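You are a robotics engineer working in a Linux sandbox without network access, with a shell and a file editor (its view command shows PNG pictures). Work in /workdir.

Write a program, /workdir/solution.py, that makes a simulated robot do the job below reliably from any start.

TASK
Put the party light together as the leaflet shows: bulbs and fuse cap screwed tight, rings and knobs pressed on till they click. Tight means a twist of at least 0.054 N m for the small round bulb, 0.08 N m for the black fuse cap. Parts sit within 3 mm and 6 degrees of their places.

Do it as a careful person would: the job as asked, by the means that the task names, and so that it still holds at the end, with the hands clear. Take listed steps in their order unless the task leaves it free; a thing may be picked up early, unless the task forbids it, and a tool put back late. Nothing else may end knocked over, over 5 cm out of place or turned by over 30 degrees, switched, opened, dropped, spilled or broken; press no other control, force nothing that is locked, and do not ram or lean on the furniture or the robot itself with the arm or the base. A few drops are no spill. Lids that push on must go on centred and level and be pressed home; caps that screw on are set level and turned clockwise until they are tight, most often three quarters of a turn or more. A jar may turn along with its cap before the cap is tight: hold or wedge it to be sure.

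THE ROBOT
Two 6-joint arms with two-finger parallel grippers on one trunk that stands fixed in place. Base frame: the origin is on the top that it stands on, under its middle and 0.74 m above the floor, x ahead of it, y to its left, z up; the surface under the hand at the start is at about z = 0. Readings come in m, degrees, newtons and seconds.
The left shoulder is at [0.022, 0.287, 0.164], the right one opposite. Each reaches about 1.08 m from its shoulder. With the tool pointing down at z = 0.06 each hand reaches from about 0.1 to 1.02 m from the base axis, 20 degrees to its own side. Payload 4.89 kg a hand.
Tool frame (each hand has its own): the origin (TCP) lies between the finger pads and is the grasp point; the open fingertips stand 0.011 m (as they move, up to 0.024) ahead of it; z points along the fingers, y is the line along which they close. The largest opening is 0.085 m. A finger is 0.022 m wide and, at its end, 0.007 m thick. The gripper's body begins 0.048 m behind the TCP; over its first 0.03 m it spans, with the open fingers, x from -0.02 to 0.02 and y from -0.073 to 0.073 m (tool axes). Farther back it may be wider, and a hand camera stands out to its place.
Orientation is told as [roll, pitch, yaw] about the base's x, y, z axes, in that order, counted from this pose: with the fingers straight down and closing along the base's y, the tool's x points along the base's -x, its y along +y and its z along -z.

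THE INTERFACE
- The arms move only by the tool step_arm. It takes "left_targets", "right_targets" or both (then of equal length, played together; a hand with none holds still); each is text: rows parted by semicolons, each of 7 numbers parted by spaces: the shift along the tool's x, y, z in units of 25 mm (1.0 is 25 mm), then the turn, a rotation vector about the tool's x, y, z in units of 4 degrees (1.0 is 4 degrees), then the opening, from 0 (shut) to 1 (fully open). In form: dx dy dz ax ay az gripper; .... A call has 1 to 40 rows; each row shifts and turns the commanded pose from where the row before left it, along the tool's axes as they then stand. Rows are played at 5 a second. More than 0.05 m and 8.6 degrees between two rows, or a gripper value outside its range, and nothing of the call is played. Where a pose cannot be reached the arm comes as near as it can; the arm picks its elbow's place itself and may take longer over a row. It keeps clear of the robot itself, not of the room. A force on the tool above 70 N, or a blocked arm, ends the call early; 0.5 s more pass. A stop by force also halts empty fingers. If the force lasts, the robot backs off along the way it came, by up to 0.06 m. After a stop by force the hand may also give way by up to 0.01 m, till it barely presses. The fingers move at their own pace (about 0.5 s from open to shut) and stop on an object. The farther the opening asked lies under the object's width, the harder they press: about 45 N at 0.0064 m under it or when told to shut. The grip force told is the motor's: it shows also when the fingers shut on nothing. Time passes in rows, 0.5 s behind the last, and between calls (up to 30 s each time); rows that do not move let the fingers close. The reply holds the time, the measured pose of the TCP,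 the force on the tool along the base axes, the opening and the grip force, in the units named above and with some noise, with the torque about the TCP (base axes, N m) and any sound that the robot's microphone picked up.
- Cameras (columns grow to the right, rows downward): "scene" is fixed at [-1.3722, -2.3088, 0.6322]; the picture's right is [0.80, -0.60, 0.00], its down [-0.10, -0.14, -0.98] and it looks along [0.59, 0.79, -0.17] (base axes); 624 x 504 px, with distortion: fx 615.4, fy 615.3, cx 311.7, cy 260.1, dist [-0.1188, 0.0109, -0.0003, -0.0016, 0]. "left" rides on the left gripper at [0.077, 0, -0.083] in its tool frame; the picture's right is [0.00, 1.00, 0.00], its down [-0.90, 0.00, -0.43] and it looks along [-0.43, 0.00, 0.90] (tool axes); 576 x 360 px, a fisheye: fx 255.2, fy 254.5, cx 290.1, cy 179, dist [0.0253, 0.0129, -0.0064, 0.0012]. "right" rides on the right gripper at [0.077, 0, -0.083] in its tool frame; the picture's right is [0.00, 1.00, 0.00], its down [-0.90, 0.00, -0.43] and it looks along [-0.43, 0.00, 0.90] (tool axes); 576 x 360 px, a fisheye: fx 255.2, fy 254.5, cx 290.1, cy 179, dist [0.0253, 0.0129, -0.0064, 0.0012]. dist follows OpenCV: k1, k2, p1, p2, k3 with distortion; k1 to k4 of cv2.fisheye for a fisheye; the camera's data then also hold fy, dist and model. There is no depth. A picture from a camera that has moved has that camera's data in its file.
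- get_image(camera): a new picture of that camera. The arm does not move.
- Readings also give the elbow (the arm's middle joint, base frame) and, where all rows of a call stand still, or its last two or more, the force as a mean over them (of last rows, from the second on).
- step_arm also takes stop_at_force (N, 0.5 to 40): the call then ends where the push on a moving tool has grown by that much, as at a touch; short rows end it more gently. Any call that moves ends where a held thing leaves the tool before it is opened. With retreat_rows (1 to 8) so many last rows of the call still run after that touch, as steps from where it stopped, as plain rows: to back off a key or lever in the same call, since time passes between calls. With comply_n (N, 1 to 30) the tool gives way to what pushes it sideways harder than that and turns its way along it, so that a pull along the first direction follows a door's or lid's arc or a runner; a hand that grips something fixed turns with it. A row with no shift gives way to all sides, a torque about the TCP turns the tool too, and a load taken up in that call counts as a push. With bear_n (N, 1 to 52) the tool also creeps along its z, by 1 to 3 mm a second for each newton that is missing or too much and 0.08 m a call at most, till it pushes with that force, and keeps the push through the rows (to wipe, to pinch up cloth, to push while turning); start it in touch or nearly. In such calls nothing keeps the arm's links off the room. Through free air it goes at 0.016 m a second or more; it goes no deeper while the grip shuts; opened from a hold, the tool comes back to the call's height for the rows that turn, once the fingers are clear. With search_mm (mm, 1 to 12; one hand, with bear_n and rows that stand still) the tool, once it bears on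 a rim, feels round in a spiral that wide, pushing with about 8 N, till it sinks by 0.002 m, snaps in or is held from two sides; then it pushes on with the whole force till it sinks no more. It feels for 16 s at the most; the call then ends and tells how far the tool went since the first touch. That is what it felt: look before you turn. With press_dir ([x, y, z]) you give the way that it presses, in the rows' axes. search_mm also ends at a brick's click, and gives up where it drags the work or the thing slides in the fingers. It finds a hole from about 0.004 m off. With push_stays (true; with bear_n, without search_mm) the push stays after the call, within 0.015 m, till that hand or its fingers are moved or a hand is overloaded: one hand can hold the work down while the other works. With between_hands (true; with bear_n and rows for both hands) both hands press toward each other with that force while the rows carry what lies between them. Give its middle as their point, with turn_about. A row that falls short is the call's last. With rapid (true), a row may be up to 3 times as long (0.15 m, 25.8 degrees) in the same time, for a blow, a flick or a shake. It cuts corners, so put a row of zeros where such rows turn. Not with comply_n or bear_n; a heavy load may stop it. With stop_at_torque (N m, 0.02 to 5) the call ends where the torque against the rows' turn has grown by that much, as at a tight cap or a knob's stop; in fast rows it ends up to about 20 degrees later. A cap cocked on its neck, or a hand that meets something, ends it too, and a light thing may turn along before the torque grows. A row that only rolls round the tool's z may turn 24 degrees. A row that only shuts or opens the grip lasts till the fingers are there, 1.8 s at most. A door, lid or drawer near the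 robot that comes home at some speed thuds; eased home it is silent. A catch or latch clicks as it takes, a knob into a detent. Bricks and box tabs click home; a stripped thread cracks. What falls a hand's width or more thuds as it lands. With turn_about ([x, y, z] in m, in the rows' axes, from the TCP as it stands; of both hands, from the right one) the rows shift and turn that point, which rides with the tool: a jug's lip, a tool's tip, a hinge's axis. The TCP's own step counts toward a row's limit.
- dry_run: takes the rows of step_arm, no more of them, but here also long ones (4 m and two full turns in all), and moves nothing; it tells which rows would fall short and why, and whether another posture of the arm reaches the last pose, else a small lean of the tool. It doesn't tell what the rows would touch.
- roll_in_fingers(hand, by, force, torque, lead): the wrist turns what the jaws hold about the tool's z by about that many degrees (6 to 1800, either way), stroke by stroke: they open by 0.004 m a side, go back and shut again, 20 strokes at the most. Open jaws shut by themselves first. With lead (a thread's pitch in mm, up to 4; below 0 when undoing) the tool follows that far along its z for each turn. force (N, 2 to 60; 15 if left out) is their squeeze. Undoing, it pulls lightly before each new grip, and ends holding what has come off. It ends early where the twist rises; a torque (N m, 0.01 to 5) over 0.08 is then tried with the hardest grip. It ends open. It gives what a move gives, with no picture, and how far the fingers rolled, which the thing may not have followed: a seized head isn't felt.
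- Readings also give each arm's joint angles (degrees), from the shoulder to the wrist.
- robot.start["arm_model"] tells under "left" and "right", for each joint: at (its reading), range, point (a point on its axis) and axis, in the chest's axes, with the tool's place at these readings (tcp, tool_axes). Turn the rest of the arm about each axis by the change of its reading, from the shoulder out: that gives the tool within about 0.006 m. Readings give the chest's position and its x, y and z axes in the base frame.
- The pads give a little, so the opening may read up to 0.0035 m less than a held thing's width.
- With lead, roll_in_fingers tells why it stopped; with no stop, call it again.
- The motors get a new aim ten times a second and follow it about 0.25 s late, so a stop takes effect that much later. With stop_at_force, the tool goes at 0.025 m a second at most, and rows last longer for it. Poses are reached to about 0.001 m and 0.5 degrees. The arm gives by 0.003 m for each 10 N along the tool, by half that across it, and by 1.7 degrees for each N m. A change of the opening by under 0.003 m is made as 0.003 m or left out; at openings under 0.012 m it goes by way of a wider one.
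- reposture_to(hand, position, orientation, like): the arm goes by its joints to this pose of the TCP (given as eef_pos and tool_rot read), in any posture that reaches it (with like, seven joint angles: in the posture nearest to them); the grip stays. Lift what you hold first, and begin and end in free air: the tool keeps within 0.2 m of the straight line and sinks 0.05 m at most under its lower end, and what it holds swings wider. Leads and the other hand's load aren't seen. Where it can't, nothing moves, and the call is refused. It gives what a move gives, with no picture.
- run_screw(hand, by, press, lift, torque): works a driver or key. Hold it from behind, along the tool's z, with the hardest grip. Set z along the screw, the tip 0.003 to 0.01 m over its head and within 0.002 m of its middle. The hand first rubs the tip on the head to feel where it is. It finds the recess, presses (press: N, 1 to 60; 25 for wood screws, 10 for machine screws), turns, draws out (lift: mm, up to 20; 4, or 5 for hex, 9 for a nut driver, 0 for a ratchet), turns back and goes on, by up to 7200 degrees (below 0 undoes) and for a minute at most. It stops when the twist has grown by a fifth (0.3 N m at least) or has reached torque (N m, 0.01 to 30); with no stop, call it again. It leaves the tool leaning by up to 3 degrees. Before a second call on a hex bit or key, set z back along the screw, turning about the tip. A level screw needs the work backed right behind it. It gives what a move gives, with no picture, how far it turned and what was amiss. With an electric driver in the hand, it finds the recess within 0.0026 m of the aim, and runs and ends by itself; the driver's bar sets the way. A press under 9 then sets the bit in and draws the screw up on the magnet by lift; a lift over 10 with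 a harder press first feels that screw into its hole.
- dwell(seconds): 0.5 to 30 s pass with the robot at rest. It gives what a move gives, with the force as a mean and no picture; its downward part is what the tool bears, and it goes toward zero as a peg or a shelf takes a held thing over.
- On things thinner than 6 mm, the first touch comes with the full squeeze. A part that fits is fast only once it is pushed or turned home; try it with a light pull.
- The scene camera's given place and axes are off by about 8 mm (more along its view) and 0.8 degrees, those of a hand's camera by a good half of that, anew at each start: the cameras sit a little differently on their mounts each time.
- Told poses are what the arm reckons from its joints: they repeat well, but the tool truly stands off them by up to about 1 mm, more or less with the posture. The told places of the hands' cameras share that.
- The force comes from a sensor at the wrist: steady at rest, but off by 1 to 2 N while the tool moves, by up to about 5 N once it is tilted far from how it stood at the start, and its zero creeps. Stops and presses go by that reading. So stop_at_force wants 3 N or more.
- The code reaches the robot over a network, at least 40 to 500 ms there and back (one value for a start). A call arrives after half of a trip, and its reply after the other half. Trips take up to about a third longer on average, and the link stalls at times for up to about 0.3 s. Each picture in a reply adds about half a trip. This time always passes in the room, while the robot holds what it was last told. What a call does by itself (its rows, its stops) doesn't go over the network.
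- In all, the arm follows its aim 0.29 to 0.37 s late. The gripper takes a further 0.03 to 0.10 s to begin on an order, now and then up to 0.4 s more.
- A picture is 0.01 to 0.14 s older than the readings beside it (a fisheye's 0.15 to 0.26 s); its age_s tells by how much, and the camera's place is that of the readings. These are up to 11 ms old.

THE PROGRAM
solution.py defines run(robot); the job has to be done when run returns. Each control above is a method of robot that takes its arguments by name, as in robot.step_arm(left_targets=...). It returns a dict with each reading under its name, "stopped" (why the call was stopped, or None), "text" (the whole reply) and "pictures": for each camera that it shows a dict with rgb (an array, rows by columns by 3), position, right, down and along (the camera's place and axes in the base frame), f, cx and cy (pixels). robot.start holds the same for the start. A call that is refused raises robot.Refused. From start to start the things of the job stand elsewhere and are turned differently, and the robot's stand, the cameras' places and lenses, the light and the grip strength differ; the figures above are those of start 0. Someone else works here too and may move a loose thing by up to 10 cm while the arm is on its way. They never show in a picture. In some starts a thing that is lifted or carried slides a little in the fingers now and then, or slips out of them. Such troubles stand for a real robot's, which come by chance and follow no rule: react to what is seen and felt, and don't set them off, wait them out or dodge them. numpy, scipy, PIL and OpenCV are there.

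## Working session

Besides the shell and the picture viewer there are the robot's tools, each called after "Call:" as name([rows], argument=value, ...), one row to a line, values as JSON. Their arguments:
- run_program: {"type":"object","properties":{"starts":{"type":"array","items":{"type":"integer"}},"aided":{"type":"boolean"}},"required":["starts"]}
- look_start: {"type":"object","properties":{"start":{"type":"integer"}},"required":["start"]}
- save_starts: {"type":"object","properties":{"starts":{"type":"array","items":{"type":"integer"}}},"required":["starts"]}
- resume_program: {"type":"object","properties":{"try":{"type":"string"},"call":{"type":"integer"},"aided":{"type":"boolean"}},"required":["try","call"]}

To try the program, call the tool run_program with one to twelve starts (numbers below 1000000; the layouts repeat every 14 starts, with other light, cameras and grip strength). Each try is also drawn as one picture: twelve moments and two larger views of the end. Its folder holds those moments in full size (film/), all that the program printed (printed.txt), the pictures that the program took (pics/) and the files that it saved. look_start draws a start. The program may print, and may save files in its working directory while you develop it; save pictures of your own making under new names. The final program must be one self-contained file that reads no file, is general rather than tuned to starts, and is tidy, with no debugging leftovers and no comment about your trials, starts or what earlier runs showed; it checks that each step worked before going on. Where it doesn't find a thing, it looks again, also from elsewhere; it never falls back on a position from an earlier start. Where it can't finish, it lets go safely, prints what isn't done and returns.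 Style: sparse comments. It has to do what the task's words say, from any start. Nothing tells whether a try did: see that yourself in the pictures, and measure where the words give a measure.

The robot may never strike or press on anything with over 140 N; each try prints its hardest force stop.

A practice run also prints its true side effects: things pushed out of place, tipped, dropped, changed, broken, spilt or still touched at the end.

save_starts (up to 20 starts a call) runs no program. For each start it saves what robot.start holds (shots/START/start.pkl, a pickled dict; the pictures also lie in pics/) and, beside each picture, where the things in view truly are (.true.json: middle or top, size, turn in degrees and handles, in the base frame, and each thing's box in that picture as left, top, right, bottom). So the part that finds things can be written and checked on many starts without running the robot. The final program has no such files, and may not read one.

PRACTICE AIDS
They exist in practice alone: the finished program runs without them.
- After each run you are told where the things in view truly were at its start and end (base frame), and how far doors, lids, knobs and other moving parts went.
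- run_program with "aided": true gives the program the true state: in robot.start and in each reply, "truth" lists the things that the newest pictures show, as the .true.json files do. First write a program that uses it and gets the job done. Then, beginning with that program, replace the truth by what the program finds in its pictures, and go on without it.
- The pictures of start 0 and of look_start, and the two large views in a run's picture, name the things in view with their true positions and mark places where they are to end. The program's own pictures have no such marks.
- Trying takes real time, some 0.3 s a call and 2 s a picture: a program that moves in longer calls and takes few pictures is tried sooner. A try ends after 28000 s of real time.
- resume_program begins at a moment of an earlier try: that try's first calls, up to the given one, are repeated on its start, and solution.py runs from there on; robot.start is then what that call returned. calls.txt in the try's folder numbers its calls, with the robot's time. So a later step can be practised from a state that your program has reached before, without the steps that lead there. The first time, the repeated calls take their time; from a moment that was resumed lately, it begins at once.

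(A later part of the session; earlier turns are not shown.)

```bash
cd /workdir && cat src/job.py
```

```text
@dataclass(frozen=True)
class Fit:
    """How a kind of part is held, and heights above the panel for the origin of its shape."""

    width: float  # between the jaws
    foot: float  # fingertips above its underside
    entry: float  # where it begins to go on
    rest: float  # where it is let go
    play: float  # how much higher it may come to rest


FITS = {
    "reflector": Fit(0.0372, 0.003, 0.02, 0.006, 0.003),
    "bulb": Fit(0.0244, 0.0, 0.049, 0.0435, 0.0035),
    "dome": Fit(0.0464, 0.013, 0.048, 0.006, 0.002),
    "ring": Fit(0.0592, 0.003, 0.05, 0.0013, 0.003),
    "fuse": Fit(0.0064, 0.023, 0.022, 0.003, 0.004),
    "cap": Fit(0.0248, 0.008, 0.023, 0.0174, 0.0015),
    "knob": Fit(0.0252, 0.005, 0.014, 0.0032, 0.003),
}
SQUEEZE, SPARE = 0.005, 0.017
STEEPEST = 46
# Hand poses for the overview: x, y to the hand's own side, yaw of the left hand.
SURVEY = ((0.5, 0.16, 0), (0.5, 0.5, 0), (0.52, 0.46, -150), (0.52, 0.17, -170), (0.32, 0.15, -170), (0.2, 0.16, -175),
          (0.3, 0.15, -90), (0.36, 0.42, -135), (0.3, 0.66, -100), (0.34, 0.6, 0), (0.26, 0.17, 0))
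STEPS = ([(kind, spot, colour) for kind in ("reflector", "bulb", "dome", "ring") for colour, spot in LAMPS.items()]
         + [("fuse", HOLDER, None), ("cap", HOLDER, None)] + [("knob", spot, None) for spot in SHAFTS])


def grasp_pose(part, yaw, pitch):
    """The pose in which the jaws take the part; a bulb's yaw counts from its axis."""
    fit, tilt = FITS[part.kind], np.clip(pitch / 25, -1, 1)
    if part.kind == "bulb":
        R = tool_axes(azimuth(part.R[:, 2]) + yaw, pitch)
        return part.p - R @ [-0.004 * tilt, 0, 0.018], R
    R = tool_axes(yaw, pitch)
    foot = fit.foot + 0.005 * abs(np.sin(np.radians(pitch)))
    return part.p + foot * UP - R @ [-0.006 * tilt, 0, tip_reach(fit.width)], R


def lean(held):
    return np.degrees(np.arccos(np.clip(-held.R[2, 2], -1, 1)))


def setting_pose(held, p, yaw, axis=UP):
    """The pose that puts the held part's origin at p, with its axis as given when yaw is zero."""
    now = TOOL_DOWN @ held.R[:, 2]
    R = turn(UP, yaw) @ turn(unit(np.cross(now, axis)), np.degrees(np.arccos(np.clip(now @ axis, -1, 1)))) @ TOOL_DOWN
    return p - R @ held.p, R


class Job:
    def __init__(self, robot):
        self.rig = Rig(robot)
        self.arms = self.rig.arms
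        self.world = World(self.arms)
        self.planner = Planner(self.world, self.arms)

    # Looking

    def survey(self):
        """Looks over the whole table with both hands and maps it."""
        views = {arm: [] for arm in self.arms}
        self.rig.move_both([at_least(arm.aim, 0.32) for arm in self.arms])
        for x, y, yaw in SURVEY:
            self.rig.move_both([(np.array([x, side * y, 0.3]), tool_axes(side * yaw)) for side in (1, -1)])
            for arm in self.arms:
                arm.parked = False
                views[arm].append(arm.look())
        results = {arm: calibrate(views[arm], arm.mount) for arm in self.arms}
        if not any(results.values()):
            raise Stuck("the case isn't in sight")
        for arm, result in results.items():
            note(f"calibration {arm.hand} {result and np.round(np.hstack(result) * 1000, 1)}")  #D
            if result and self.world.room is None:
                arm.mount = result[0]
            for view in views[arm]:
                view.remount(arm.mount)
        self.world.case = max(filter(None, results.values()), key=lambda result: result[2])[1]
        self.world.map_table([view for arm in self.arms for view in views[arm]])
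        note(" ".join(f"{p.name}({p.p[0]:.2f},{p.p[1]:.2f}){p.score:.2f}" for p in self.world.parts), f"doubts {len(self.world.doubts)}")  #D
        return views

    def calibrate_closely(self, arm, views):
        """Measures the camera's mount again, now with close views of the panel from several sides."""
        for x, yaw, pitch in ((-0.08, 90, 0), (0.0, 30, 0), (0.08, 90, 20), (0.05, 160, 0), (-0.03, -90, 0)):
            p = on_case(self.world.case, x, 0.0, 0.1)
            options = [Option(arm, [(p, tool_axes(np.degrees(self.world.case[3]) + yaw + off, pitch))], abs(off)) for off in (0, -30, 30)]
            if self.planner.arrive(options, 0.085):
                views = views + [arm.look()]
        result = calibrate(views, arm.mount)
        note(f"calibration {arm.hand} {len(views)} {result and np.round(np.hstack(result) * 1000, 1)}")  #D
        if result:
            arm.mount, self.world.case = result[:2]

    def glance(self, arm, xy):
        view = arm.look()
        self.world.update([view], xy[:2] - 0.13, xy[:2] + 0.13)
        return view

    def inspect(self, xy):
        options = [Option(arm, [(point(xy, 0.14), tool_axes(yaw, pitch))], pitch + self.distance(arm, xy))
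                   for arm in self.arms for yaw in YAWS[::2] for pitch in (0, 25)]
        option = self.planner.arrive(options, 0.085)
        if option:
            self.glance(option.arm, xy)

    def survey_again(self):
        x, y, yaw = SURVEY[-2]
        for arm, side in zip(self.arms, (1, -1)):
            self.planner.arrive([Option(arm, [(np.array([x, side * y, 0.3]), tool_axes(side * yaw))])], 0.085)
        self.survey()

    def locate(self, kind, colour):
        """The surest part of this kind; searches the table if none is known."""
        for again in (False, True):
            if again:
                self.survey_again()
            while not self.world.matches(kind, colour) and self.world.doubts:
                note(f"   search {kind} at {self.world.doubts[0]}")  #D
                self.inspect(self.world.doubts.pop(0))
            if self.world.matches(kind, colour):
                return max(self.world.matches(kind, colour), key=lambda part: part.score)
        raise Stuck(f"no {kind} is to be found")

    def confirm(self, arm, part, around):
        """Looks at a part under the hand; gives it as it lies now, or None if it isn't there."""
        if part.kind == "fuse":
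            seen = part.on_table([arm.look()], (6, 3, 2))
        elif around:
            self.glance(arm, part.p)
            same = [other for other in self.world.matches(part.kind, part.colour) if np.linalg.norm(other.p - part.p) < 0.015]
            note(f"   glance {[(np.round((o.p - part.p)[:2] * 1000, 1), round(o.score, 2)) for o in same]}")  #D
            return same[0] if same else None
        else:
            seen = appraise(part, [arm.look()], (5, 3, 2))
        note(f"   confirm {np.round((seen.p - part.p)[:2] * 1000, 1)} {angle_between(seen.R, part.R):.1f} {seen.score:.2f}")  #D
        if seen.score < 0.15:
            part.score *= 0.7
            return None
        part.p, part.R = seen.p, seen.R
        return part

    def check_hold(self, arm, view):
        """Measures again how the part sits between the fingers."""
        part, (_, R) = arm.held.carried(arm.pose), arm.pose
        moves = [[*axis, 0, 0, 0] for axis in R.T] + [[0, 0, 0, *axis] for axis in (R[:, 1], np.cross(R[:, 1], part.R[:, 2]))]
        loose = part.fitted([view], np.array(moves), (8, 4, 2), np.array([0.003, 0.0003, 0.003, 0.1, 0.05 if part.kind == "bulb" else 0.003]))
        firm = part.fitted([view], np.array(moves), (3, 2), np.array([0.0003, 0.0002, 0.0001, 0.03 if part.kind == "bulb" else 0.002, 0.03 if part.kind == "bulb" else 0.002]))
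        for name, q in (("loose", loose), ("firm", firm)):  #D
            note(f"   hold {name} {np.round((q.p - part.p) @ R * 1000, 1)} {np.round(np.degrees(cv2.Rodrigues(q.R @ part.R.T)[0][:, 0]) @ R, 1)} {q.score:.2f}")  #D
        arm.held = (loose if loose.score > firm.score + 0.15 else firm).seen_from(arm.pose)

    # Taking and setting down

    @staticmethod
    def distance(arm, p):
        return 25 * np.linalg.norm(p[:2] - arm.chain.base[:2])

    def holds(self, arm):
        return abs(arm.width - FITS[arm.held.kind].width) < 0.003 and arm.reads("grip_force") > 5

    def setting_options(self, arm, held, spot):
        fit, case = FITS[held.kind], self.world.case
        for yaw in YAWS:
            poses = [setting_pose(held, on_case(case, *spot, z), yaw) for z in (max(fit.entry + 0.04, 0.08), fit.entry + 0.008, fit.rest)]
            facing = heading(yaw) @ unit(on_case(case, 0.5 * spot[0], BAR_Y) - on_case(case, *spot))
            yield Option(arm, poses, 8 * facing * np.sign(spot[1]), (yaw,))

    def grasp_options(self, part, spot):
        fit = FITS[part.kind]
        usual = part.seen_from(grasp_pose(part, 0, 40 if part.kind == "bulb" else 0))
        for arm in self.arms:
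            able = self.planner.rate(self.setting_options(arm, usual, spot), fit.width + SPARE, self.world.solids(spot))
            for yaw in YAWS:
                for pitch in (40, 33, 25, 12, 0, -15, -25):
                    pose = grasp_pose(part, yaw, pitch)
                    slant = lean(part.seen_from(pose))
                    cost = self.distance(arm, part.p) + 150 * (not able)
                    if part.kind == "bulb":
                        askew = min(abs(yaw), 180 - abs(yaw))
                        if askew > 45:
                            continue
                        cost += askew + (slant - 37 if slant < STEEPEST and askew <= 15 else 100 + abs(pitch))
                    else:
                        cost += abs(pitch) + 5 * (pitch < 0)
                    yield Option(arm, [at_least(pose, 0.125), lifted(pose, self.hover(part)), pose], cost, (yaw, pitch))

    @staticmethod
    def hover(part):
        return part.shape.top - FITS[part.kind].foot + 0.016

    def take(self, part, spot):
        """Picks the part up; gives the arm that holds it, or None."""
        fit = FITS[part.kind]
        opening = fit.width + SPARE
        option = self.planner.arrive(self.grasp_options(part, spot), opening, part)
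        if option is None:
            note(f"   no way to {part.name} {part.p}")  #D
            part.score *= 0.6
            return None
        arm = option.arm
        note(f"take {part.name} {np.round(part.p, 3)} {arm.hand} {option.tag}")  #D
        part = self.confirm(arm, part, around=True)
        if part is None:
            return None
        pose = grasp_pose(part, *option.tag)
        if self.planner.gaps(arm, pose, opening, self.world.solids(part))[0] < 0.001:
            note("   no room")  #D
            return None
        arm.go(lifted(pose, self.hover(part)), 0.015)
        if self.confirm(arm, part, around=False):
            pose = grasp_pose(part, *option.tag)
            arm.go(lifted(pose, self.hover(part) - 0.008))
            arm.go(pose, 0.004, stop_at_force=6)
            if arm.at(pose, 0.002):
                arm.grip(fit.width - SQUEEZE)
                arm.held = part.seen_from(arm.pose)
                arm.held.p[1] = 0.0
                note(f"   grip {arm.width} {arm.reads('grip_force')}")  #D
                if self.holds(arm):
                    self.world.parts.remove(part)
                    arm.go(lifted(arm.aim, 0.03), 0.008)
                else:
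                    arm.held = None
                    arm.grip(opening)
        arm.go(at_least(arm.aim, 0.125), 0.02)
        return arm if arm.held else None

    def let_go(self, arm, rise):
        arm.grip(FITS[arm.held.kind].width + 0.012)
        arm.held = None
        arm.rise(rise)

    def lay_down(self, arm):
        """Puts the held part on a free spot of the table, where it can be taken anew."""
        held, world = arm.held, self.world
        lying = lying_bulb((0, 0), 180) if held.kind == "bulb" else replace(held, p=np.zeros(3), R=np.eye(3))
        spots = level_grid((0.15, -0.4), (0.46, 0.6), 0.02, 0.0).reshape(-1, 3)
        room = np.minimum(Solids(list(world.solids().rows) + world.feet).distance(spots), at_voxels(world.room, spots + 0.03 * UP))
        room -= np.max([np.maximum(0.27 - np.linalg.norm(spots - other.chain.base, axis=1), 0) for other in self.arms], 0)
        axis = unit(lying.R[:, 2] * [0, 0, 1] + lying.R[0, 2] * unit(TOOL_DOWN @ held.R[:, 2] * [1, 1, 0]))
        options = []
        for i in np.argsort(-room)[:24:3]:
            for yaw in YAWS[::2]:
                pose = setting_pose(held, spots[i] + lying.p, yaw, axis)
                again = grasp_pose(held.carried(pose), 0, 40) if held.kind == "bulb" else pose
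                options.append(Option(arm, [at_least(pose, 0.125), again, pose], -300 * room[i]))
        option = self.planner.arrive(options, FITS[held.kind].width + SPARE)
        if option is None:
            raise Stuck(f"there is no room to put the {held.name} down")
        note(f"   lay down at {np.round(option.poses[-1][0], 3)}")  #D
        arm.go(lifted(option.poses[-1], 0.02), 0.015)
        arm.go(option.poses[-1], 0.003, stop_at_force=4)
        world.parts.append(replace(held.carried(arm.pose), score=1.0))
        self.let_go(arm, 0.09)

    def seat(self, arm, spot):
        """Sets the held part into its place on the panel; False if it doesn't get there."""
        fit, world = FITS[arm.held.kind], self.world
        option = lean(arm.held) < STEEPEST + 4 and self.planner.arrive(self.setting_options(arm, arm.held, spot), fit.width + 0.012, spot)
        if not option:
            return False
        note(f"   seat {option.tag}")  #D

        def pose_at(z):
            return setting_pose(arm.held, on_case(world.case, *spot, z), option.tag[0])

        def above_rest():
            return arm.held.carried(arm.pose).p[2] - world.case[2] - fit.rest

        for _ in range(4):
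            for _ in range(3):
                if not self.holds(arm):
                    return False
                view = arm.look()
                self.check_hold(arm, view)
                world.sight_case(view, arm.held.carried(arm.pose))
                goal = pose_at(fit.entry + 0.008)
                if arm.at(goal, 0.0015):
                    break
                arm.go(goal, 0.012)
            arm.go(pose_at(fit.entry + 0.003))
            arm.go(pose_at(fit.rest - 0.0005), 0.002, stop_at_force=4)
            note(f"   down {above_rest() * 1000:.1f} {arm.reads('wrist_force')}")  #D
            if above_rest() > fit.play and arm.held.kind not in ("bulb", "fuse") and self.holds(arm):
                arm.play([arm.aim], bear_n=8, search_mm=3, press_dir=list(-arm.aim[1][2]))
                note(f"   felt {above_rest() * 1000:.1f} {arm.reads('wrist_force')}")  #D
            if above_rest() < fit.play and self.holds(arm):
                world.stacks[spot].append((arm.held.shape.radius, fit.rest + arm.held.shape.top))
                self.let_go(arm, 0.045)
                return True
            arm.go(lifted(arm.aim, fit.entry + 0.008 - fit.rest - above_rest()), 0.005)
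        return False

    # Making fast

    def come_over(self, spot, z, opening, sweep=0):
        """Brings an empty, upright hand over a spot of the panel; gives the arm and the pose at height z."""
        options = []
        for arm in self.arms:
            for yaw in YAWS:
                poses = [(on_case(self.world.case, *spot, z), tool_axes(yaw - off)) for off in range(0, sweep + 1, 40)]
                rolls = [arm.chain.chart(*pose)[5] for pose in poses]
                if np.ptp(rolls) < sweep + 1:
                    options.append(Option(arm, [lifted(poses[0], 0.045), *poses], 10 * arm.parked, (yaw,)))
        option = self.planner.arrive(options, opening, spot)
        if option is None:
            raise Stuck("no hand gets there")
        self.world.sight_case(option.arm.look())
        return option.arm, (on_case(self.world.case, *spot, z), tool_axes(*option.tag))

    def screw(self, spot, z, opening, force, torque, lead):
        arm, pose = self.come_over(spot, z, opening, 160)
        arm.go(lifted(pose, 0.03))
        arm.go(pose, 0.004, stop_at_force=6)
        tight, rolled = False, 0
        for _ in range(4):
            reply = self.rig.call("roll_in_fingers", hand=arm.hand, by=1440, force=force, torque=torque, lead=lead)
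            arm.settle()
            rolled += reply["fingers rolled"]
            arm.opening = opening
            tight = "torque asked for" in (reply["stopped"] or "")
            note(f"   rolled {reply['fingers rolled']} {reply['stopped']} z {(arm.pose[0][2] - self.world.case[2]) * 1000:.1f}")  #D
            if tight:
                break
            arm.play(arm.arc(arm.aim, (point(pose[0], arm.aim[0][2]), pose[1])))
        arm.grip(opening)
        arm.rise(0.06)
        arm.look()  #D
        return tight

    def press(self, spot, z, opening, pressing, force):
        arm, pose = self.come_over(spot, z, opening)
        arm.go(lifted(pose, 0.008), 0.005, stop_at_force=6)
        arm.grip(pressing)
        arm.go(lifted(pose, -0.001), 0.002, stop_at_force=4)
        note(f"   touch z {(arm.pose[0][2] - self.world.case[2]) * 1000:.1f}")  #D
        for push in (force, force + 12):
            clicked = "snap" in arm.play([arm.aim] * 6, bear_n=push)["text"]
            note(f"   press {push} {clicked} z {(arm.pose[0][2] - self.world.case[2]) * 1000:.1f}")  #D
            if clicked:
                break
        arm.go(lifted(pose, 0.008), 0.004)
        arm.grip(opening)
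        arm.rise(0.05)
        return clicked

    def make_fast(self, kind, spot):
        if kind == "bulb":
            return self.screw(spot, 0.055, 0.04, 15, 0.1, 2.5)
        if kind == "cap":
            return self.screw(spot, 0.0495, 0.04, 20, 0.15, 1.6)
        if kind == "ring":
            return self.press(spot, 0.035, 0.062, 0.05, 30)
        if kind == "knob":
            return self.press(spot, 0.045, 0.0, 0.0, 30)
        return True

    def fit_part(self, kind, spot, colour):
        for _ in range(10):
            arm = self.take(self.locate(kind, colour if kind == "dome" else None), spot)
            if arm is None:
                continue
            if self.seat(arm, spot):
                if not self.make_fast(kind, spot):
                    raise Stuck("it doesn't come fast")
                return
            if self.holds(arm):
                self.lay_down(arm)
            else:
                note(f"   LOST {arm.width} at {arm.pose[0]}")  #D
                arm.held = None
                self.world.doubts.insert(0, arm.pose[0][:2])
        raise Stuck("it doesn't go in")

    def clear_away(self):
        for arm in self.arms:
            if arm.held is not None and self.holds(arm):
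                self.lay_down(arm)
            if not arm.parked and self.world.room is not None:
                any(self.planner.park(arm, chart) for chart in PARKING)


def run(robot):
    job, left = Job(robot), list(STEPS)
    try:
        views = job.survey()
        for arm in job.arms:
            job.calibrate_closely(arm, views[arm])
        while left:
            note(f"== {left[0][0]} {left[0][2]} t={job.rig.reading['time']} call {job.rig.count}")  #D
            job.fit_part(*left[0])
            left.pop(0)
    except (Stuck, robot.Refused) as trouble:
        print(f"Stopped: {trouble}. Not done:", ", ".join(f"{colour or ''} {kind}".strip() for kind, _, colour in left))
    job.clear_away()
    finish(job, left)  #D
```

```bash
cd /workdir && cat src/kin.py src/view.py src/case.py src/parts.py
```

```text
from dataclasses import dataclass, replace
from functools import cached_property

import numpy as np
import cv2
from scipy import ndimage
from scipy.optimize import least_squares
from scipy.spatial.transform import Rotation

MM = 0.001
UP = np.array([0.0, 0.0, 1.0])
HANDS = ("left", "right")
TOOL_DOWN = np.diag([-1.0, 1.0, -1.0])
CAMERA = np.array([0.077, 0.0, -0.083])
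CAMERA_AXES = np.array([[0.0, -0.903, -0.4297], [1.0, 0.0, 0.0], [0.0, -0.4297, 0.903]])
SPHERE = np.array([[np.cos(2.4 * i) * np.sqrt(1 - z * z), np.sin(2.4 * i) * np.sqrt(1 - z * z), z]
                   for i, z in enumerate(np.linspace(-0.98, 0.98, 60))])
# The trunk's mast as capsules: ends, ends, radii.
MAST = (np.array([[0.0, 0.0, 0.0], [0.01, 0.0, 0.085], [0.012, 0.0, 0.1]]),
        np.array([[0.0, 0.0, 0.025], [-0.08, 0.0, 0.085], [-0.175, 0.0, 0.78]]),
        np.array([0.045, 0.032, 0.024]))


def unit(v):
    v = np.asarray(v, float)
    return v / (np.linalg.norm(v, axis=-1, keepdims=True) + 1e-12)


def heading(deg):
    return np.array([np.cos(np.radians(deg)), np.sin(np.radians(deg)), 0.0])


def azimuth(v):
    return np.degrees(np.arctan2(v[1], v[0]))


def turn(axis, deg):
    return cv2.Rodrigues(np.asarray(axis, float) * np.radians(deg))[0]


def tool_axes(yaw, pitch=0.0):
    """Fingers down, closing level; a positive pitch lifts the camera's side."""
    return turn(UP, yaw) @ turn([0, 1, 0], pitch) @ TOOL_DOWN


def point(xy, z):
    return np.array([xy[0], xy[1], z])


def tip_reach(width):
    """How far the fingertips stand ahead of the TCP at this opening."""
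    return np.sqrt(0.0575**2 - (width / 2 - 0.0057) ** 2) - 0.033


def hand_blocks(width):
    """Convex pieces of the gripper, as corners in the tool frame."""
    y, z = width / 2, tip_reach(width)
    pieces = [(0.012, [(y - 0.0005, z), (y + 0.009, z), (y + 0.014, z - 0.04), (y - 0.0005, z - 0.04)]),
              (0.02, [(y, z - 0.038), (y + 0.014, z - 0.036), (0.03, -0.1), (0.007, -0.085)]),
              (0.014, [(y + 0.005, z - 0.036), (y + 0.029, z - 0.048), (y + 0.03, z - 0.06), (0.05, -0.1), (0.03, -0.1)])]
    blocks = [np.array([[s * half, side * a, b] for s in (-1, 1) for a, b in outline])
              for half, outline in pieces for side in (-1, 1)]
    return blocks + [np.array([[s * 0.03, a, b] for s in (-1, 1) for a in (-0.04, 0.04) for b in (-0.1, -0.064)])]


def joined(*capsules):
    return tuple(np.concatenate([c[i] for c in capsules]) for i in range(3))


class Chain:
    """Kinematics of one arm. The left arm is the mirror image of the right one."""

    SHOULDER, UPPER, FORE, SIDE, WRIST, TOOL = 0.164, 0.425, 0.392, 0.134, 0.1, 0.242

    def __init__(self, hand, model):
        self.flip = np.array([1.0, -1.0 if hand == "left" else 1.0, 1.0])
        self.base = point(model["point"][0], 0.0)

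    def chart(self, p, R):
        """Pose as (swing, reach, height, wrist pitch, wrist yaw, roll)."""
        p, x, z = (p - self.base) * self.flip, R[:, 0] * self.flip, R[:, 2] * self.flip
        w = p - self.TOOL * z
        swing = azimuth(w) - np.degrees(np.arcsin(min(self.SIDE / np.hypot(w[0], w[1]), 1.0)))
        u, v = heading(swing), heading(swing + 90)
        a = unit(np.cross(z, v))
        angles = np.degrees([np.arctan2(-a[2], a @ u), np.arccos(z @ v), np.arctan2(np.cross(-a, x) @ z, -a @ x)])
        return np.array([swing, p @ u, p[2], *angles])

    def frames(self, c):
        u, v = heading(c[0]), heading(c[0] + 90)
        pitch, yaw, roll = np.radians(c[3:])
        a = np.cos(pitch) * u - np.sin(pitch) * UP
        z = np.cos(yaw) * v - np.sin(yaw) * (np.sin(pitch) * u + np.cos(pitch) * UP)
        x = -a * np.cos(roll) - np.cross(z, a) * np.sin(roll)
        p = c[1] * u + c[2] * UP + (self.SIDE + self.TOOL * np.cos(yaw)) * v
        return u, v, a, x, z, p

    def pose(self, c):
        x, z, p = [q * self.flip for q in self.frames(c)[3:]]
        return self.base + p, np.column_stack([x, np.cross(z, x), z])

    def links(self, c):
        """Capsules (ends, ends, radii) of the arm, and whether its joints can take the pose."""
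        u, v, a, _, z, p = self.frames(c)
        w3 = p - self.TOOL * z
        w2 = w3 - self.WRIST * a
        s = self.SHOULDER * UP
        out, rise = w2 @ u, w2[2] - self.SHOULDER
        cos = (out**2 + rise**2 - self.UPPER**2 - self.FORE**2) / (2 * self.UPPER * self.FORE)
        bend = np.arccos(np.clip(cos, -1, 1))
        lean = np.arctan2(out, rise) - np.arctan2(self.FORE * np.sin(bend), self.UPPER + self.FORE * np.cos(bend))
        q = np.array([c[0], np.degrees(lean), np.degrees(bend), np.degrees(lean + bend) - c[3], c[4], c[5]])
        allowed = (q > [-165, -90, 18, -60, 25, -170]).all() and (q < [165, 107, 158, 268, 155, 170]).all()
        e = s + self.UPPER * (np.sin(lean) * u + np.cos(lean) * UP)
        w1 = w2 - 0.127 * v
        parts = [(0.02 * UP, 0.03 * UP, 0.076), (0.06 * UP, s + 0.02 * UP, 0.06), (s, s + 0.158 * v, 0.06),
                 (s + 0.138 * v, e + 0.138 * v, 0.052), (e + 0.027 * v, e + 0.147 * v, 0.057),
                 (e + 0.007 * v, w1, 0.04), (w1 - 0.02 * v, w2, 0.04), (w2 - 0.012 * a, w3 + 0.01 * a, 0.04),
                 (w3 - 0.02 * z, w3 + 0.06 * z, 0.04)]
        ends = [self.base + np.array([part[i] for part in parts]) * self.flip for i in (0, 1)]
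        return (*ends, np.array([part[2] for part in parts])), allowed



def disc(radius):
    return cv2.getStructuringElement(cv2.MORPH_ELLIPSE, (2 * radius + 1,) * 2)


class View:
    """One picture of a hand camera, with its pose corrected for the measured mount."""

    def __init__(self, picture, tcp, mount, width, capsules):
        self.soft = cv2.GaussianBlur(np.asarray(picture["rgb"], np.float32), (0, 0), 0.7)
        self.focal = np.array([picture["f"], picture["fy"]])
        self.middle = np.array([picture["cx"], picture["cy"]])
        self.dist = picture["dist"]
        u, _, v = np.linalg.svd(np.column_stack([picture["right"], picture["down"], picture["along"]]))
        self.tcp, self.axes = tcp, u @ v @ CAMERA_AXES.T
        self.width, self.capsules = width, capsules
        self.remount(mount)
        self.mask()
        pixels = self.soft[::4, ::4][self.open[::4, ::4] > 0]
        self.white = np.median(pixels[pixels.sum(1) >= np.percentile(pixels.sum(1), 60)], 0)

    def remount(self, mount):
        self.p = self.tcp + self.axes @ (CAMERA + mount[:3])
        self.R = self.axes @ cv2.Rodrigues(mount[3:])[0] @ CAMERA_AXES

    def mask(self):
        """Marks the pixels that the robot itself doesn't cover."""
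        rows, columns = np.indices(self.soft.shape[:2])
        self.open = (np.hypot(columns - self.middle[0], rows - self.middle[1]) < 1.09 * self.focal[0]).astype(np.uint8)
        self.open[[0, -1]] = self.open[:, [0, -1]] = 0
        for corners in hand_blocks(self.width):
            self.cover(self.tcp + corners @ self.axes.T)
        for a, b, r in zip(*self.capsules):
            stops = np.linspace(a, b, 2 + int(np.linalg.norm(b - a) / 0.05))
            balls = [c + (r + 0.004) * SPHERE for c in stops]
            for pair in zip(balls, balls[1:]):
                self.cover(np.vstack(pair))

    @cached_property
    def bare(self):
        """Marks the wide, even, grey areas: nothing stands between them and the camera."""
        rgb = cv2.GaussianBlur(self.soft / self.white, (0, 0), 0.8).astype(np.float32)
        shade = np.log(rgb.mean(-1) + 0.05)
        slope = np.hypot(cv2.Sobel(shade, -1, 0, 1), cv2.Sobel(shade, -1, 1, 0)) / 8
        even = (slope < 0.018) & (np.ptp(rgb, axis=-1) < 0.12 * rgb.max(-1)) & (rgb.max(-1) > 0.4) & (self.open > 0)
        areas = ndimage.label(cv2.morphologyEx(even.astype(np.uint8), cv2.MORPH_OPEN, disc(4)))[0]
        wide = np.bincount(areas.ravel()) > 2500
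        wide[0] = False
        return cv2.dilate(wide[areas].astype(np.uint8), disc(1)) & self.open

    def cover(self, points):
        ahead = points[unit(points - self.p) @ self.R[:, 2] > 0.1]
        if len(ahead) > 2:
            cv2.fillConvexPoly(self.open, cv2.convexHull(self.project(ahead).round().astype(np.int32)), 0)

    def project(self, points):
        q = (points - self.p) @ self.R
        r = np.hypot(q[..., 0], q[..., 1]) + 1e-12
        t = np.minimum(np.arctan2(r, q[..., 2]), 1.55)
        k, t2 = self.dist, t * t
        t = t * (1 + t2 * (k[0] + t2 * (k[1] + t2 * (k[2] + t2 * k[3]))))
        return q[..., :2] * (t / r)[..., None] * self.focal + self.middle

    def rays(self, pixels):
        m = (pixels - self.middle) / self.focal
        bent = np.linalg.norm(m, axis=-1) + 1e-12
        t, k = bent, self.dist
        for _ in range(8):
            t2 = t * t
            t = bent / (1 + t2 * (k[0] + t2 * (k[1] + t2 * (k[2] + t2 * k[3]))))
        return np.concatenate([m * (np.sin(t) / bent)[..., None], np.cos(t)[..., None]], -1) @ self.R.T

    def at_height(self, pixels, z):
        r = self.rays(np.asarray(pixels, float))
        return self.p + r * ((z - self.p[2]) / np.minimum(r[..., 2], -1e-3))[..., None]

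    @staticmethod
    def sample(image, pixels, how=cv2.INTER_LINEAR):
        shape, flat = pixels.shape[:-1], pixels.reshape(-1, 2).astype(np.float32)
        padded = np.resize(flat, (len(flat) // 256 + 1, 256, 2))
        out = cv2.remap(image, padded, None, how, borderMode=cv2.BORDER_CONSTANT)
        return out.reshape(-1, *image.shape[2:])[: len(flat)].reshape(shape + image.shape[2:])

    def sees(self, points):
        return self.sample(self.open, self.project(points), cv2.INTER_NEAREST) > 0

    def colours(self, pixels):
        """White-balanced colours; NaN where the robot is in the way."""
        seen = self.sample(self.open, pixels, cv2.INTER_NEAREST) > 0
        return np.where(seen[..., None], self.sample(self.soft, pixels) / self.white, np.nan).astype(np.float32)

    def plan_view(self, grid, image=None):
        """The picture laid on a grid of points, and how sharp it is there (0 where hidden)."""
        pixels = self.project(grid).astype(np.float32)
        sight = self.p - grid
        span = np.linalg.norm(sight, axis=-1)
        sharp = (sight[..., 2] / span) ** 2 * np.minimum(0.3 / span, 1.5)
        sharp *= cv2.remap(self.open, pixels, None, cv2.INTER_NEAREST)
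        return cv2.remap(self.soft if image is None else image, pixels, None, cv2.INTER_LINEAR), sharp.astype(np.float32)

    def across(self, points, tangents):
        """Pixels of outline points, and the picture's direction to the right of each tangent."""
        pixels = self.project(points)
        t = unit(self.project(points + 1e-4 * tangents) - pixels)
        return pixels, np.stack([-t[..., 1], t[..., 0]], -1)

    def find_edges(self, points, tangents, signs, reach):
        """The colour step next to each outline point: its pixel, normal and weight."""
        pixels, normals = self.across(points, tangents)
        steps = np.arange(-reach - 1.0, reach + 1.01, 0.5)
        line = pixels[:, None] + steps[None, :, None] * normals[:, None]
        colour = self.sample(self.soft, line, cv2.INTER_CUBIC)
        step = colour[:, 2:] - colour[:, :-2]
        size = np.sqrt((step**2).mean(-1))
        size *= (signs[:, None] * step.sum(-1) >= 0)
        peak = (size[:, 1:-1] >= size[:, :-2]) & (size[:, 1:-1] > size[:, 2:])
        near = np.exp(-0.5 * (steps[2:-2] / (0.7 * reach)) ** 2)
        i = np.argmax(np.sqrt(size[:, 1:-1]) * peak * near, 1) + 1
        n = np.arange(len(i))
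        a, b, c = size[n, i - 1], size[n, i], size[n, i + 1]
        shift = steps[i + 1] + 0.25 * np.clip((a - c) / np.minimum(a - 2 * b + c, -1e-6), -1, 1)
        seen = self.sample(self.open, line[:, [0, -1]], cv2.INTER_NEAREST).all(1)
        pixels, along = pixels + shift[:, None] * normals, 0.5 * normals[:, ::-1] * [1, -1]
        askew = ((self.sample(self.soft, pixels + along) - self.sample(self.soft, pixels - along)) ** 2).mean(-1)
        weight = np.clip((b - 1.0) / 5.0, 0, 1) * np.exp(-2 * askew / (b * b + 1e-6)) * peak[n, i - 1] * seen
        return pixels, normals, weight


def fit_outline(views, outline, start, reaches, prior=None):
    """Fits the parameters of outline(view, x) to the pictures' edges; gives them and the share that agrees."""
    x = np.array(start, float)
    for reach in reaches:
        found = []
        for view in views:
            points, tangents, signs, shown = outline(view, x)
            pixels, normals, weight = view.find_edges(points, tangents, signs, reach)
            found.append((pixels, normals, weight * shown, shown & view.sees(points)))

        def misses(x):
            return [((v.project(outline(v, x)[0]) - f[0]) * f[1]).sum(1) for v, f in zip(views, found)]

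        def residuals(x):
            held = (x - start) / prior if prior is not None else []
            return np.concatenate([m * np.sqrt(f[2]) for m, f in zip(misses(x), found)] + [held])

        x = least_squares(residuals, x, loss="cauchy", f_scale=0.15 * reach + 0.1, x_scale=MM, max_nfev=12).x
    agree = sum(((np.abs(m) < 0.8) * f[2] * f[3]).sum() for m, f in zip(misses(x), found))
    return x, agree / max(sum(f[3].sum() for f in found), 20)

COLOURS = ("red", "yellow", "green", "blue")
HUES = {"red": 0.0, "yellow": 47.0, "green": 138.0, "blue": 220.0}
PANEL_Z = 0.058
LAMP_X = dict(zip(COLOURS, (-0.132, -0.044, 0.044, 0.132)))
LAMP_Y, BAR_Y = 0.028, -0.0105
SHAFTS = ((-0.132, -0.046), (-0.06, -0.046))
HOLDER = (0.132, -0.046)


def level_grid(low, high, cell, z):
    x, y = np.meshgrid(np.arange(low[0], high[0], cell), np.arange(low[1], high[1], cell), indexing="ij")
    return np.stack([x, y, np.full_like(x, z)], -1).astype(np.float32)


def hue_mask(rgb, colour, least=0.35, spread=24):
    hsv = cv2.cvtColor(np.asarray(rgb, np.float32) / 255, cv2.COLOR_RGB2HSV)
    return (np.abs((hsv[..., 0] - HUES[colour] + 180) % 360 - 180) < spread) & (hsv[..., 1] > least) & (hsv[..., 2] > 0.1)


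def rectangle(x, y, half_x, half_y, spacing):
    """Points and anticlockwise tangents on a level rectangle, corners left out."""
    points, tangents = [], []
    for out, reach, half in (((0, -1), half_y, half_x), ((1, 0), half_x, half_y),
                             ((0, 1), half_y, half_x), ((-1, 0), half_x, half_y)):
        out, along = np.array([*out, 0.0]), np.array([-out[1], out[0], 0.0])
        for t in np.linspace(-1, 1, 2 + int(2 * half / spacing)) * (half - 0.002):
            points.append(np.array([x, y, 0.0]) + reach * out + t * along)
            tangents.append(along)
    return np.array(points), np.array(tangents)


def panel_edges():
    shapes = [rectangle(x, BAR_Y, 0.018, 0.0035, 0.003) for x in LAMP_X.values()] + [rectangle(0, 0, 0.174, 0.069, 0.012)]
    signs = [np.full(len(shape[0]), 1.0 if i == 4 else -1.0) for i, shape in enumerate(shapes)]
    return np.vstack([s[0] for s in shapes]), np.vstack([s[1] for s in shapes]), np.concatenate(signs)


PANEL_EDGES = panel_edges()


def on_case(case, x, y, z=0.0):
    """A point of the panel in the base frame; case is (x, y, z, yaw in radians) of the panel's middle."""
    return case[:3] + turn(UP, np.degrees(case[3])) @ [x, y, z]


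def panel_outline(view, case):
    points, tangents, signs = PANEL_EDGES
    R = turn(UP, np.degrees(case[3]))
    return case[:3] + points @ R.T, tangents @ R.T, signs, np.ones(len(signs), bool)


def colour_bars(view):
    """The coloured marks of the panel that this picture shows: (colour, pixel)."""
    cell = 0.001
    grid = level_grid(view.p - 0.36, view.p + 0.36, cell, PANEL_Z)
    rgb, sharp = view.plan_view(grid)
    bright = rgb.max(-1)
    ground = cv2.morphologyEx(bright, cv2.MORPH_OPEN, np.ones((15, 15)))
    raised = (bright > 1.3 * ground + 8) & (sharp > 0.2)
    bars = []
    for colour in COLOURS:
        marks = (hue_mask(rgb, colour, 0.25) & raised).astype(np.uint8)
        for contour in cv2.findContours(marks, cv2.RETR_EXTERNAL, cv2.CHAIN_APPROX_SIMPLE)[0]:
            (column, row), sides, _ = cv2.minAreaRect(contour)
            if 30 < max(sides) < 45 and 3.5 < min(sides) < 12 and cv2.contourArea(contour) > 0.65 * np.prod(sides):
                bars.append((colour, view.project(grid[0, 0] + cell * np.array([row, column, 0]))))
    return bars


def find_case(views):
    """Rough pose of the case from its coloured marks, with the marks that agree; None if it isn't seen."""
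    marks = [(view, colour, pixel) for view in views for colour, pixel in colour_bars(view)]
    places = np.array([view.at_height(pixel, PANEL_Z) for view, _, pixel in marks])
    along = np.array([LAMP_X[colour] for _, colour, _ in marks])
    best = None, []
    for i, j in zip(*np.triu_indices(len(marks), 1)):
        if marks[i][0] is not marks[j][0] or along[i] == along[j]:
            continue
        step = (places[j] - places[i]) / (along[j] - along[i])
        if abs(np.linalg.norm(step) - 1) < 0.12:
            R = turn(UP, azimuth(step))
            case = np.append(places[i] - R @ [along[i], BAR_Y, 0], np.radians(azimuth(step)))
            agree = [m for m, p, x in zip(marks, places, along) if np.linalg.norm(on_case(case, x, BAR_Y) - p) < 0.035]
            if len(agree) > len(best[1]):
                best = case, agree
    return best


def calibrate(views, mount):
    """Measures how the camera sits on its hand, and the case's pose, from pictures of the panel."""
    case, marks = find_case(views)
    if case is None:
        return None
    start = np.concatenate([mount, case])
    prior = np.array([0.01] * 3 + [0.015] * 3 + [1, 1, 0.002, 1])

    def misses(x):
        for view in views:
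            view.remount(x[:6])
        off = [view.project(on_case(x[6:], LAMP_X[colour], BAR_Y)) - pixel for view, colour, pixel in marks]
        return np.concatenate(off + [(x - start) / prior])

    def outline(view, x):
        view.remount(x[:6])
        return panel_outline(view, x[6:])

    x = least_squares(misses, start, loss="soft_l1", x_scale=MM).x
    misses(x)
    for view in views:
        view.mask()
    showing = [view for view in views if any(view is mark[0] for mark in marks)]
    x, agreement = fit_outline(showing, outline, x, (2.5, 1.5), prior)
    for view in views:
        view.remount(x[:6])
    return x[:6], x[6:], agreement



@dataclass(frozen=True)
class Shape:
    """A round part in its own frame, z along its axis: from the underside's middle, a bulb from its globe's."""

    radius: float
    top: float
    rims: tuple = ()  # circles seen from above: radius, height
    feet: tuple = ()  # circles of which the near half is seen
    wall: tuple = ()  # radius, from, to
    ball: tuple = ()  # radius, half height, middle, lowest height that shows


SHAPES = {
    "reflector": Shape(0.019, 0.014, ((0.019, 0.014),), ((0.0185, 0.0),), (0.0185, 0.002, 0.011)),
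    "bulb": Shape(0.0122, 0.012, (), ((0.005, -0.0285),), (0.0057, -0.027, -0.016), (0.0122, 0.012, 0.0, -0.007)),
    "dome": Shape(0.0232, 0.052, (), ((0.026, 0.001),), (0.0232, 0.014, 0.032), (0.0232, 0.019, 0.033, 0.033)),
    "ring": Shape(0.0296, 0.013, ((0.0296, 0.013), (0.0245, 0.013)), ((0.0296, 0.0),), (0.0296, 0.002, 0.011)),
    "fuse": Shape(0.0031, 0.032, ((0.0031, 0.032),), (), (0.0031, 0.018, 0.031)),
    "cap": Shape(0.0124, 0.023, ((0.0122, 0.0225),), ((0.0124, 0.0),), (0.0124, 0.002, 0.02)),
    "knob": Shape(0.0125, 0.0175, ((0.0122, 0.017),), ((0.0125, 0.0),), (0.0125, 0.002, 0.015)),
}
BULB_LEAN, FUSE_FOOT, BLOCK_TOP = 77.0, 0.005, 0.0165
AROUND = np.array([heading(a) for a in np.arange(0, 360, 7.5)])


@dataclass(eq=False)
class Part:
    kind: str
    p: np.ndarray
    R: np.ndarray
    colour: str = None
    score: float = 0.0

    @property
    def shape(self):
        return SHAPES[self.kind]

    @property
    def name(self):
        return f"{self.colour} {self.kind}" if self.colour else self.kind

    def seen_from(self, pose):
        """This part in the frame of the tool at that pose."""
        return replace(self, p=(self.p - pose[0]) @ pose[1], R=pose[1].T @ self.R)

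    def carried(self, pose):
        """Where this part, given in the tool frame, is with the tool at that pose."""
        return replace(self, p=pose[0] + pose[1] @ self.p, R=pose[1] @ self.R)

    def balls(self):
        if self.kind == "bulb":
            return np.array([[*self.p, 0.0125], [*(self.p - 0.022 * self.R[:, 2]), 0.008]])
        radius, top = self.shape.radius, self.shape.top
        return np.array([[*(self.p + z * self.R[:, 2]), radius] for z in np.linspace(min(radius, top / 2), max(top - radius, top / 2), 2)])

    def outline(self, eye):
        """Points and tangents of the edges seen from eye, and which of them show."""
        shape, c = self.shape, (eye - self.p) @ self.R
        along = np.cross(UP, AROUND)
        pieces = [(r * AROUND + z * UP, along, np.full(len(AROUND), c[2] > z)) for r, z in shape.rims]
        pieces += [(r * AROUND + z * UP, along, AROUND @ c > r + 0.02) for r, z in shape.feet]
        r, low, high = shape.wall
        off = max(np.hypot(c[0], c[1]), r)
        for side in (-1, 1):
            line = r * heading(azimuth(c) + side * np.degrees(np.arccos(r / off))) + np.outer(np.linspace(low, high, 6), UP)
            pieces.append((line, np.tile(side * UP, (6, 1)), np.full(6, off > 0.3 * abs(c[2]) + r)))
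        if shape.ball:
            r, half, z, lowest = shape.ball
            size = np.array([r, r, half])
            d = (c - z * UP) / size
            u = unit(np.cross(d, [0.0, 1.0, 0.01]))
            basis = np.array([u, np.cross(unit(d), u), unit(d)])
            limb = (np.sqrt(1 - 1 / (d @ d)) * AROUND @ basis + d / (d @ d)) * size + z * UP
            pieces.append((limb, unit(along @ basis * size), limb[:, 2] > lowest))
        points, tangents, shown = (np.concatenate(column) for column in zip(*pieces))
        return self.p + points @ self.R.T, tangents @ self.R.T, shown

    def fitted(self, views, moves, reaches, prior):
        """This part, shifted and turned along the given twists till it matches the pictures."""
        def moved(x):
            twist = x @ moves
            return replace(self, p=self.p + twist[:3], R=cv2.Rodrigues(twist[3:])[0] @ self.R)

        def outline(view, x):
            points, tangents, shown = moved(x).outline(view.p)
            return points, tangents, np.zeros(len(shown)), shown

        x, score = fit_outline(views, outline, np.zeros(len(moves)), reaches, prior)
        return replace(moved(x), score=score)

    def overlaps(self, other):
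        return any(np.linalg.norm((a - b)[:2]) < 0.85 * (a[3] + b[3]) for a in self.balls() for b in other.balls())

    def on_table(self, views, reaches=(4, 2)):
        moves = np.eye(6)[[0, 1, 5] if self.kind == "bulb" else [0, 1]]
        return self.fitted(views, moves, reaches, np.array([0.01, 0.01, 0.05][: len(moves)]))


def lying_bulb(xy, toward):
    """A bulb with its globe at xy, its thread pointing along the azimuth toward."""
    return Part("bulb", point(xy, 0.0121), turn(UP, toward + 180) @ turn([0, 1, 0], BULB_LEAN))
```

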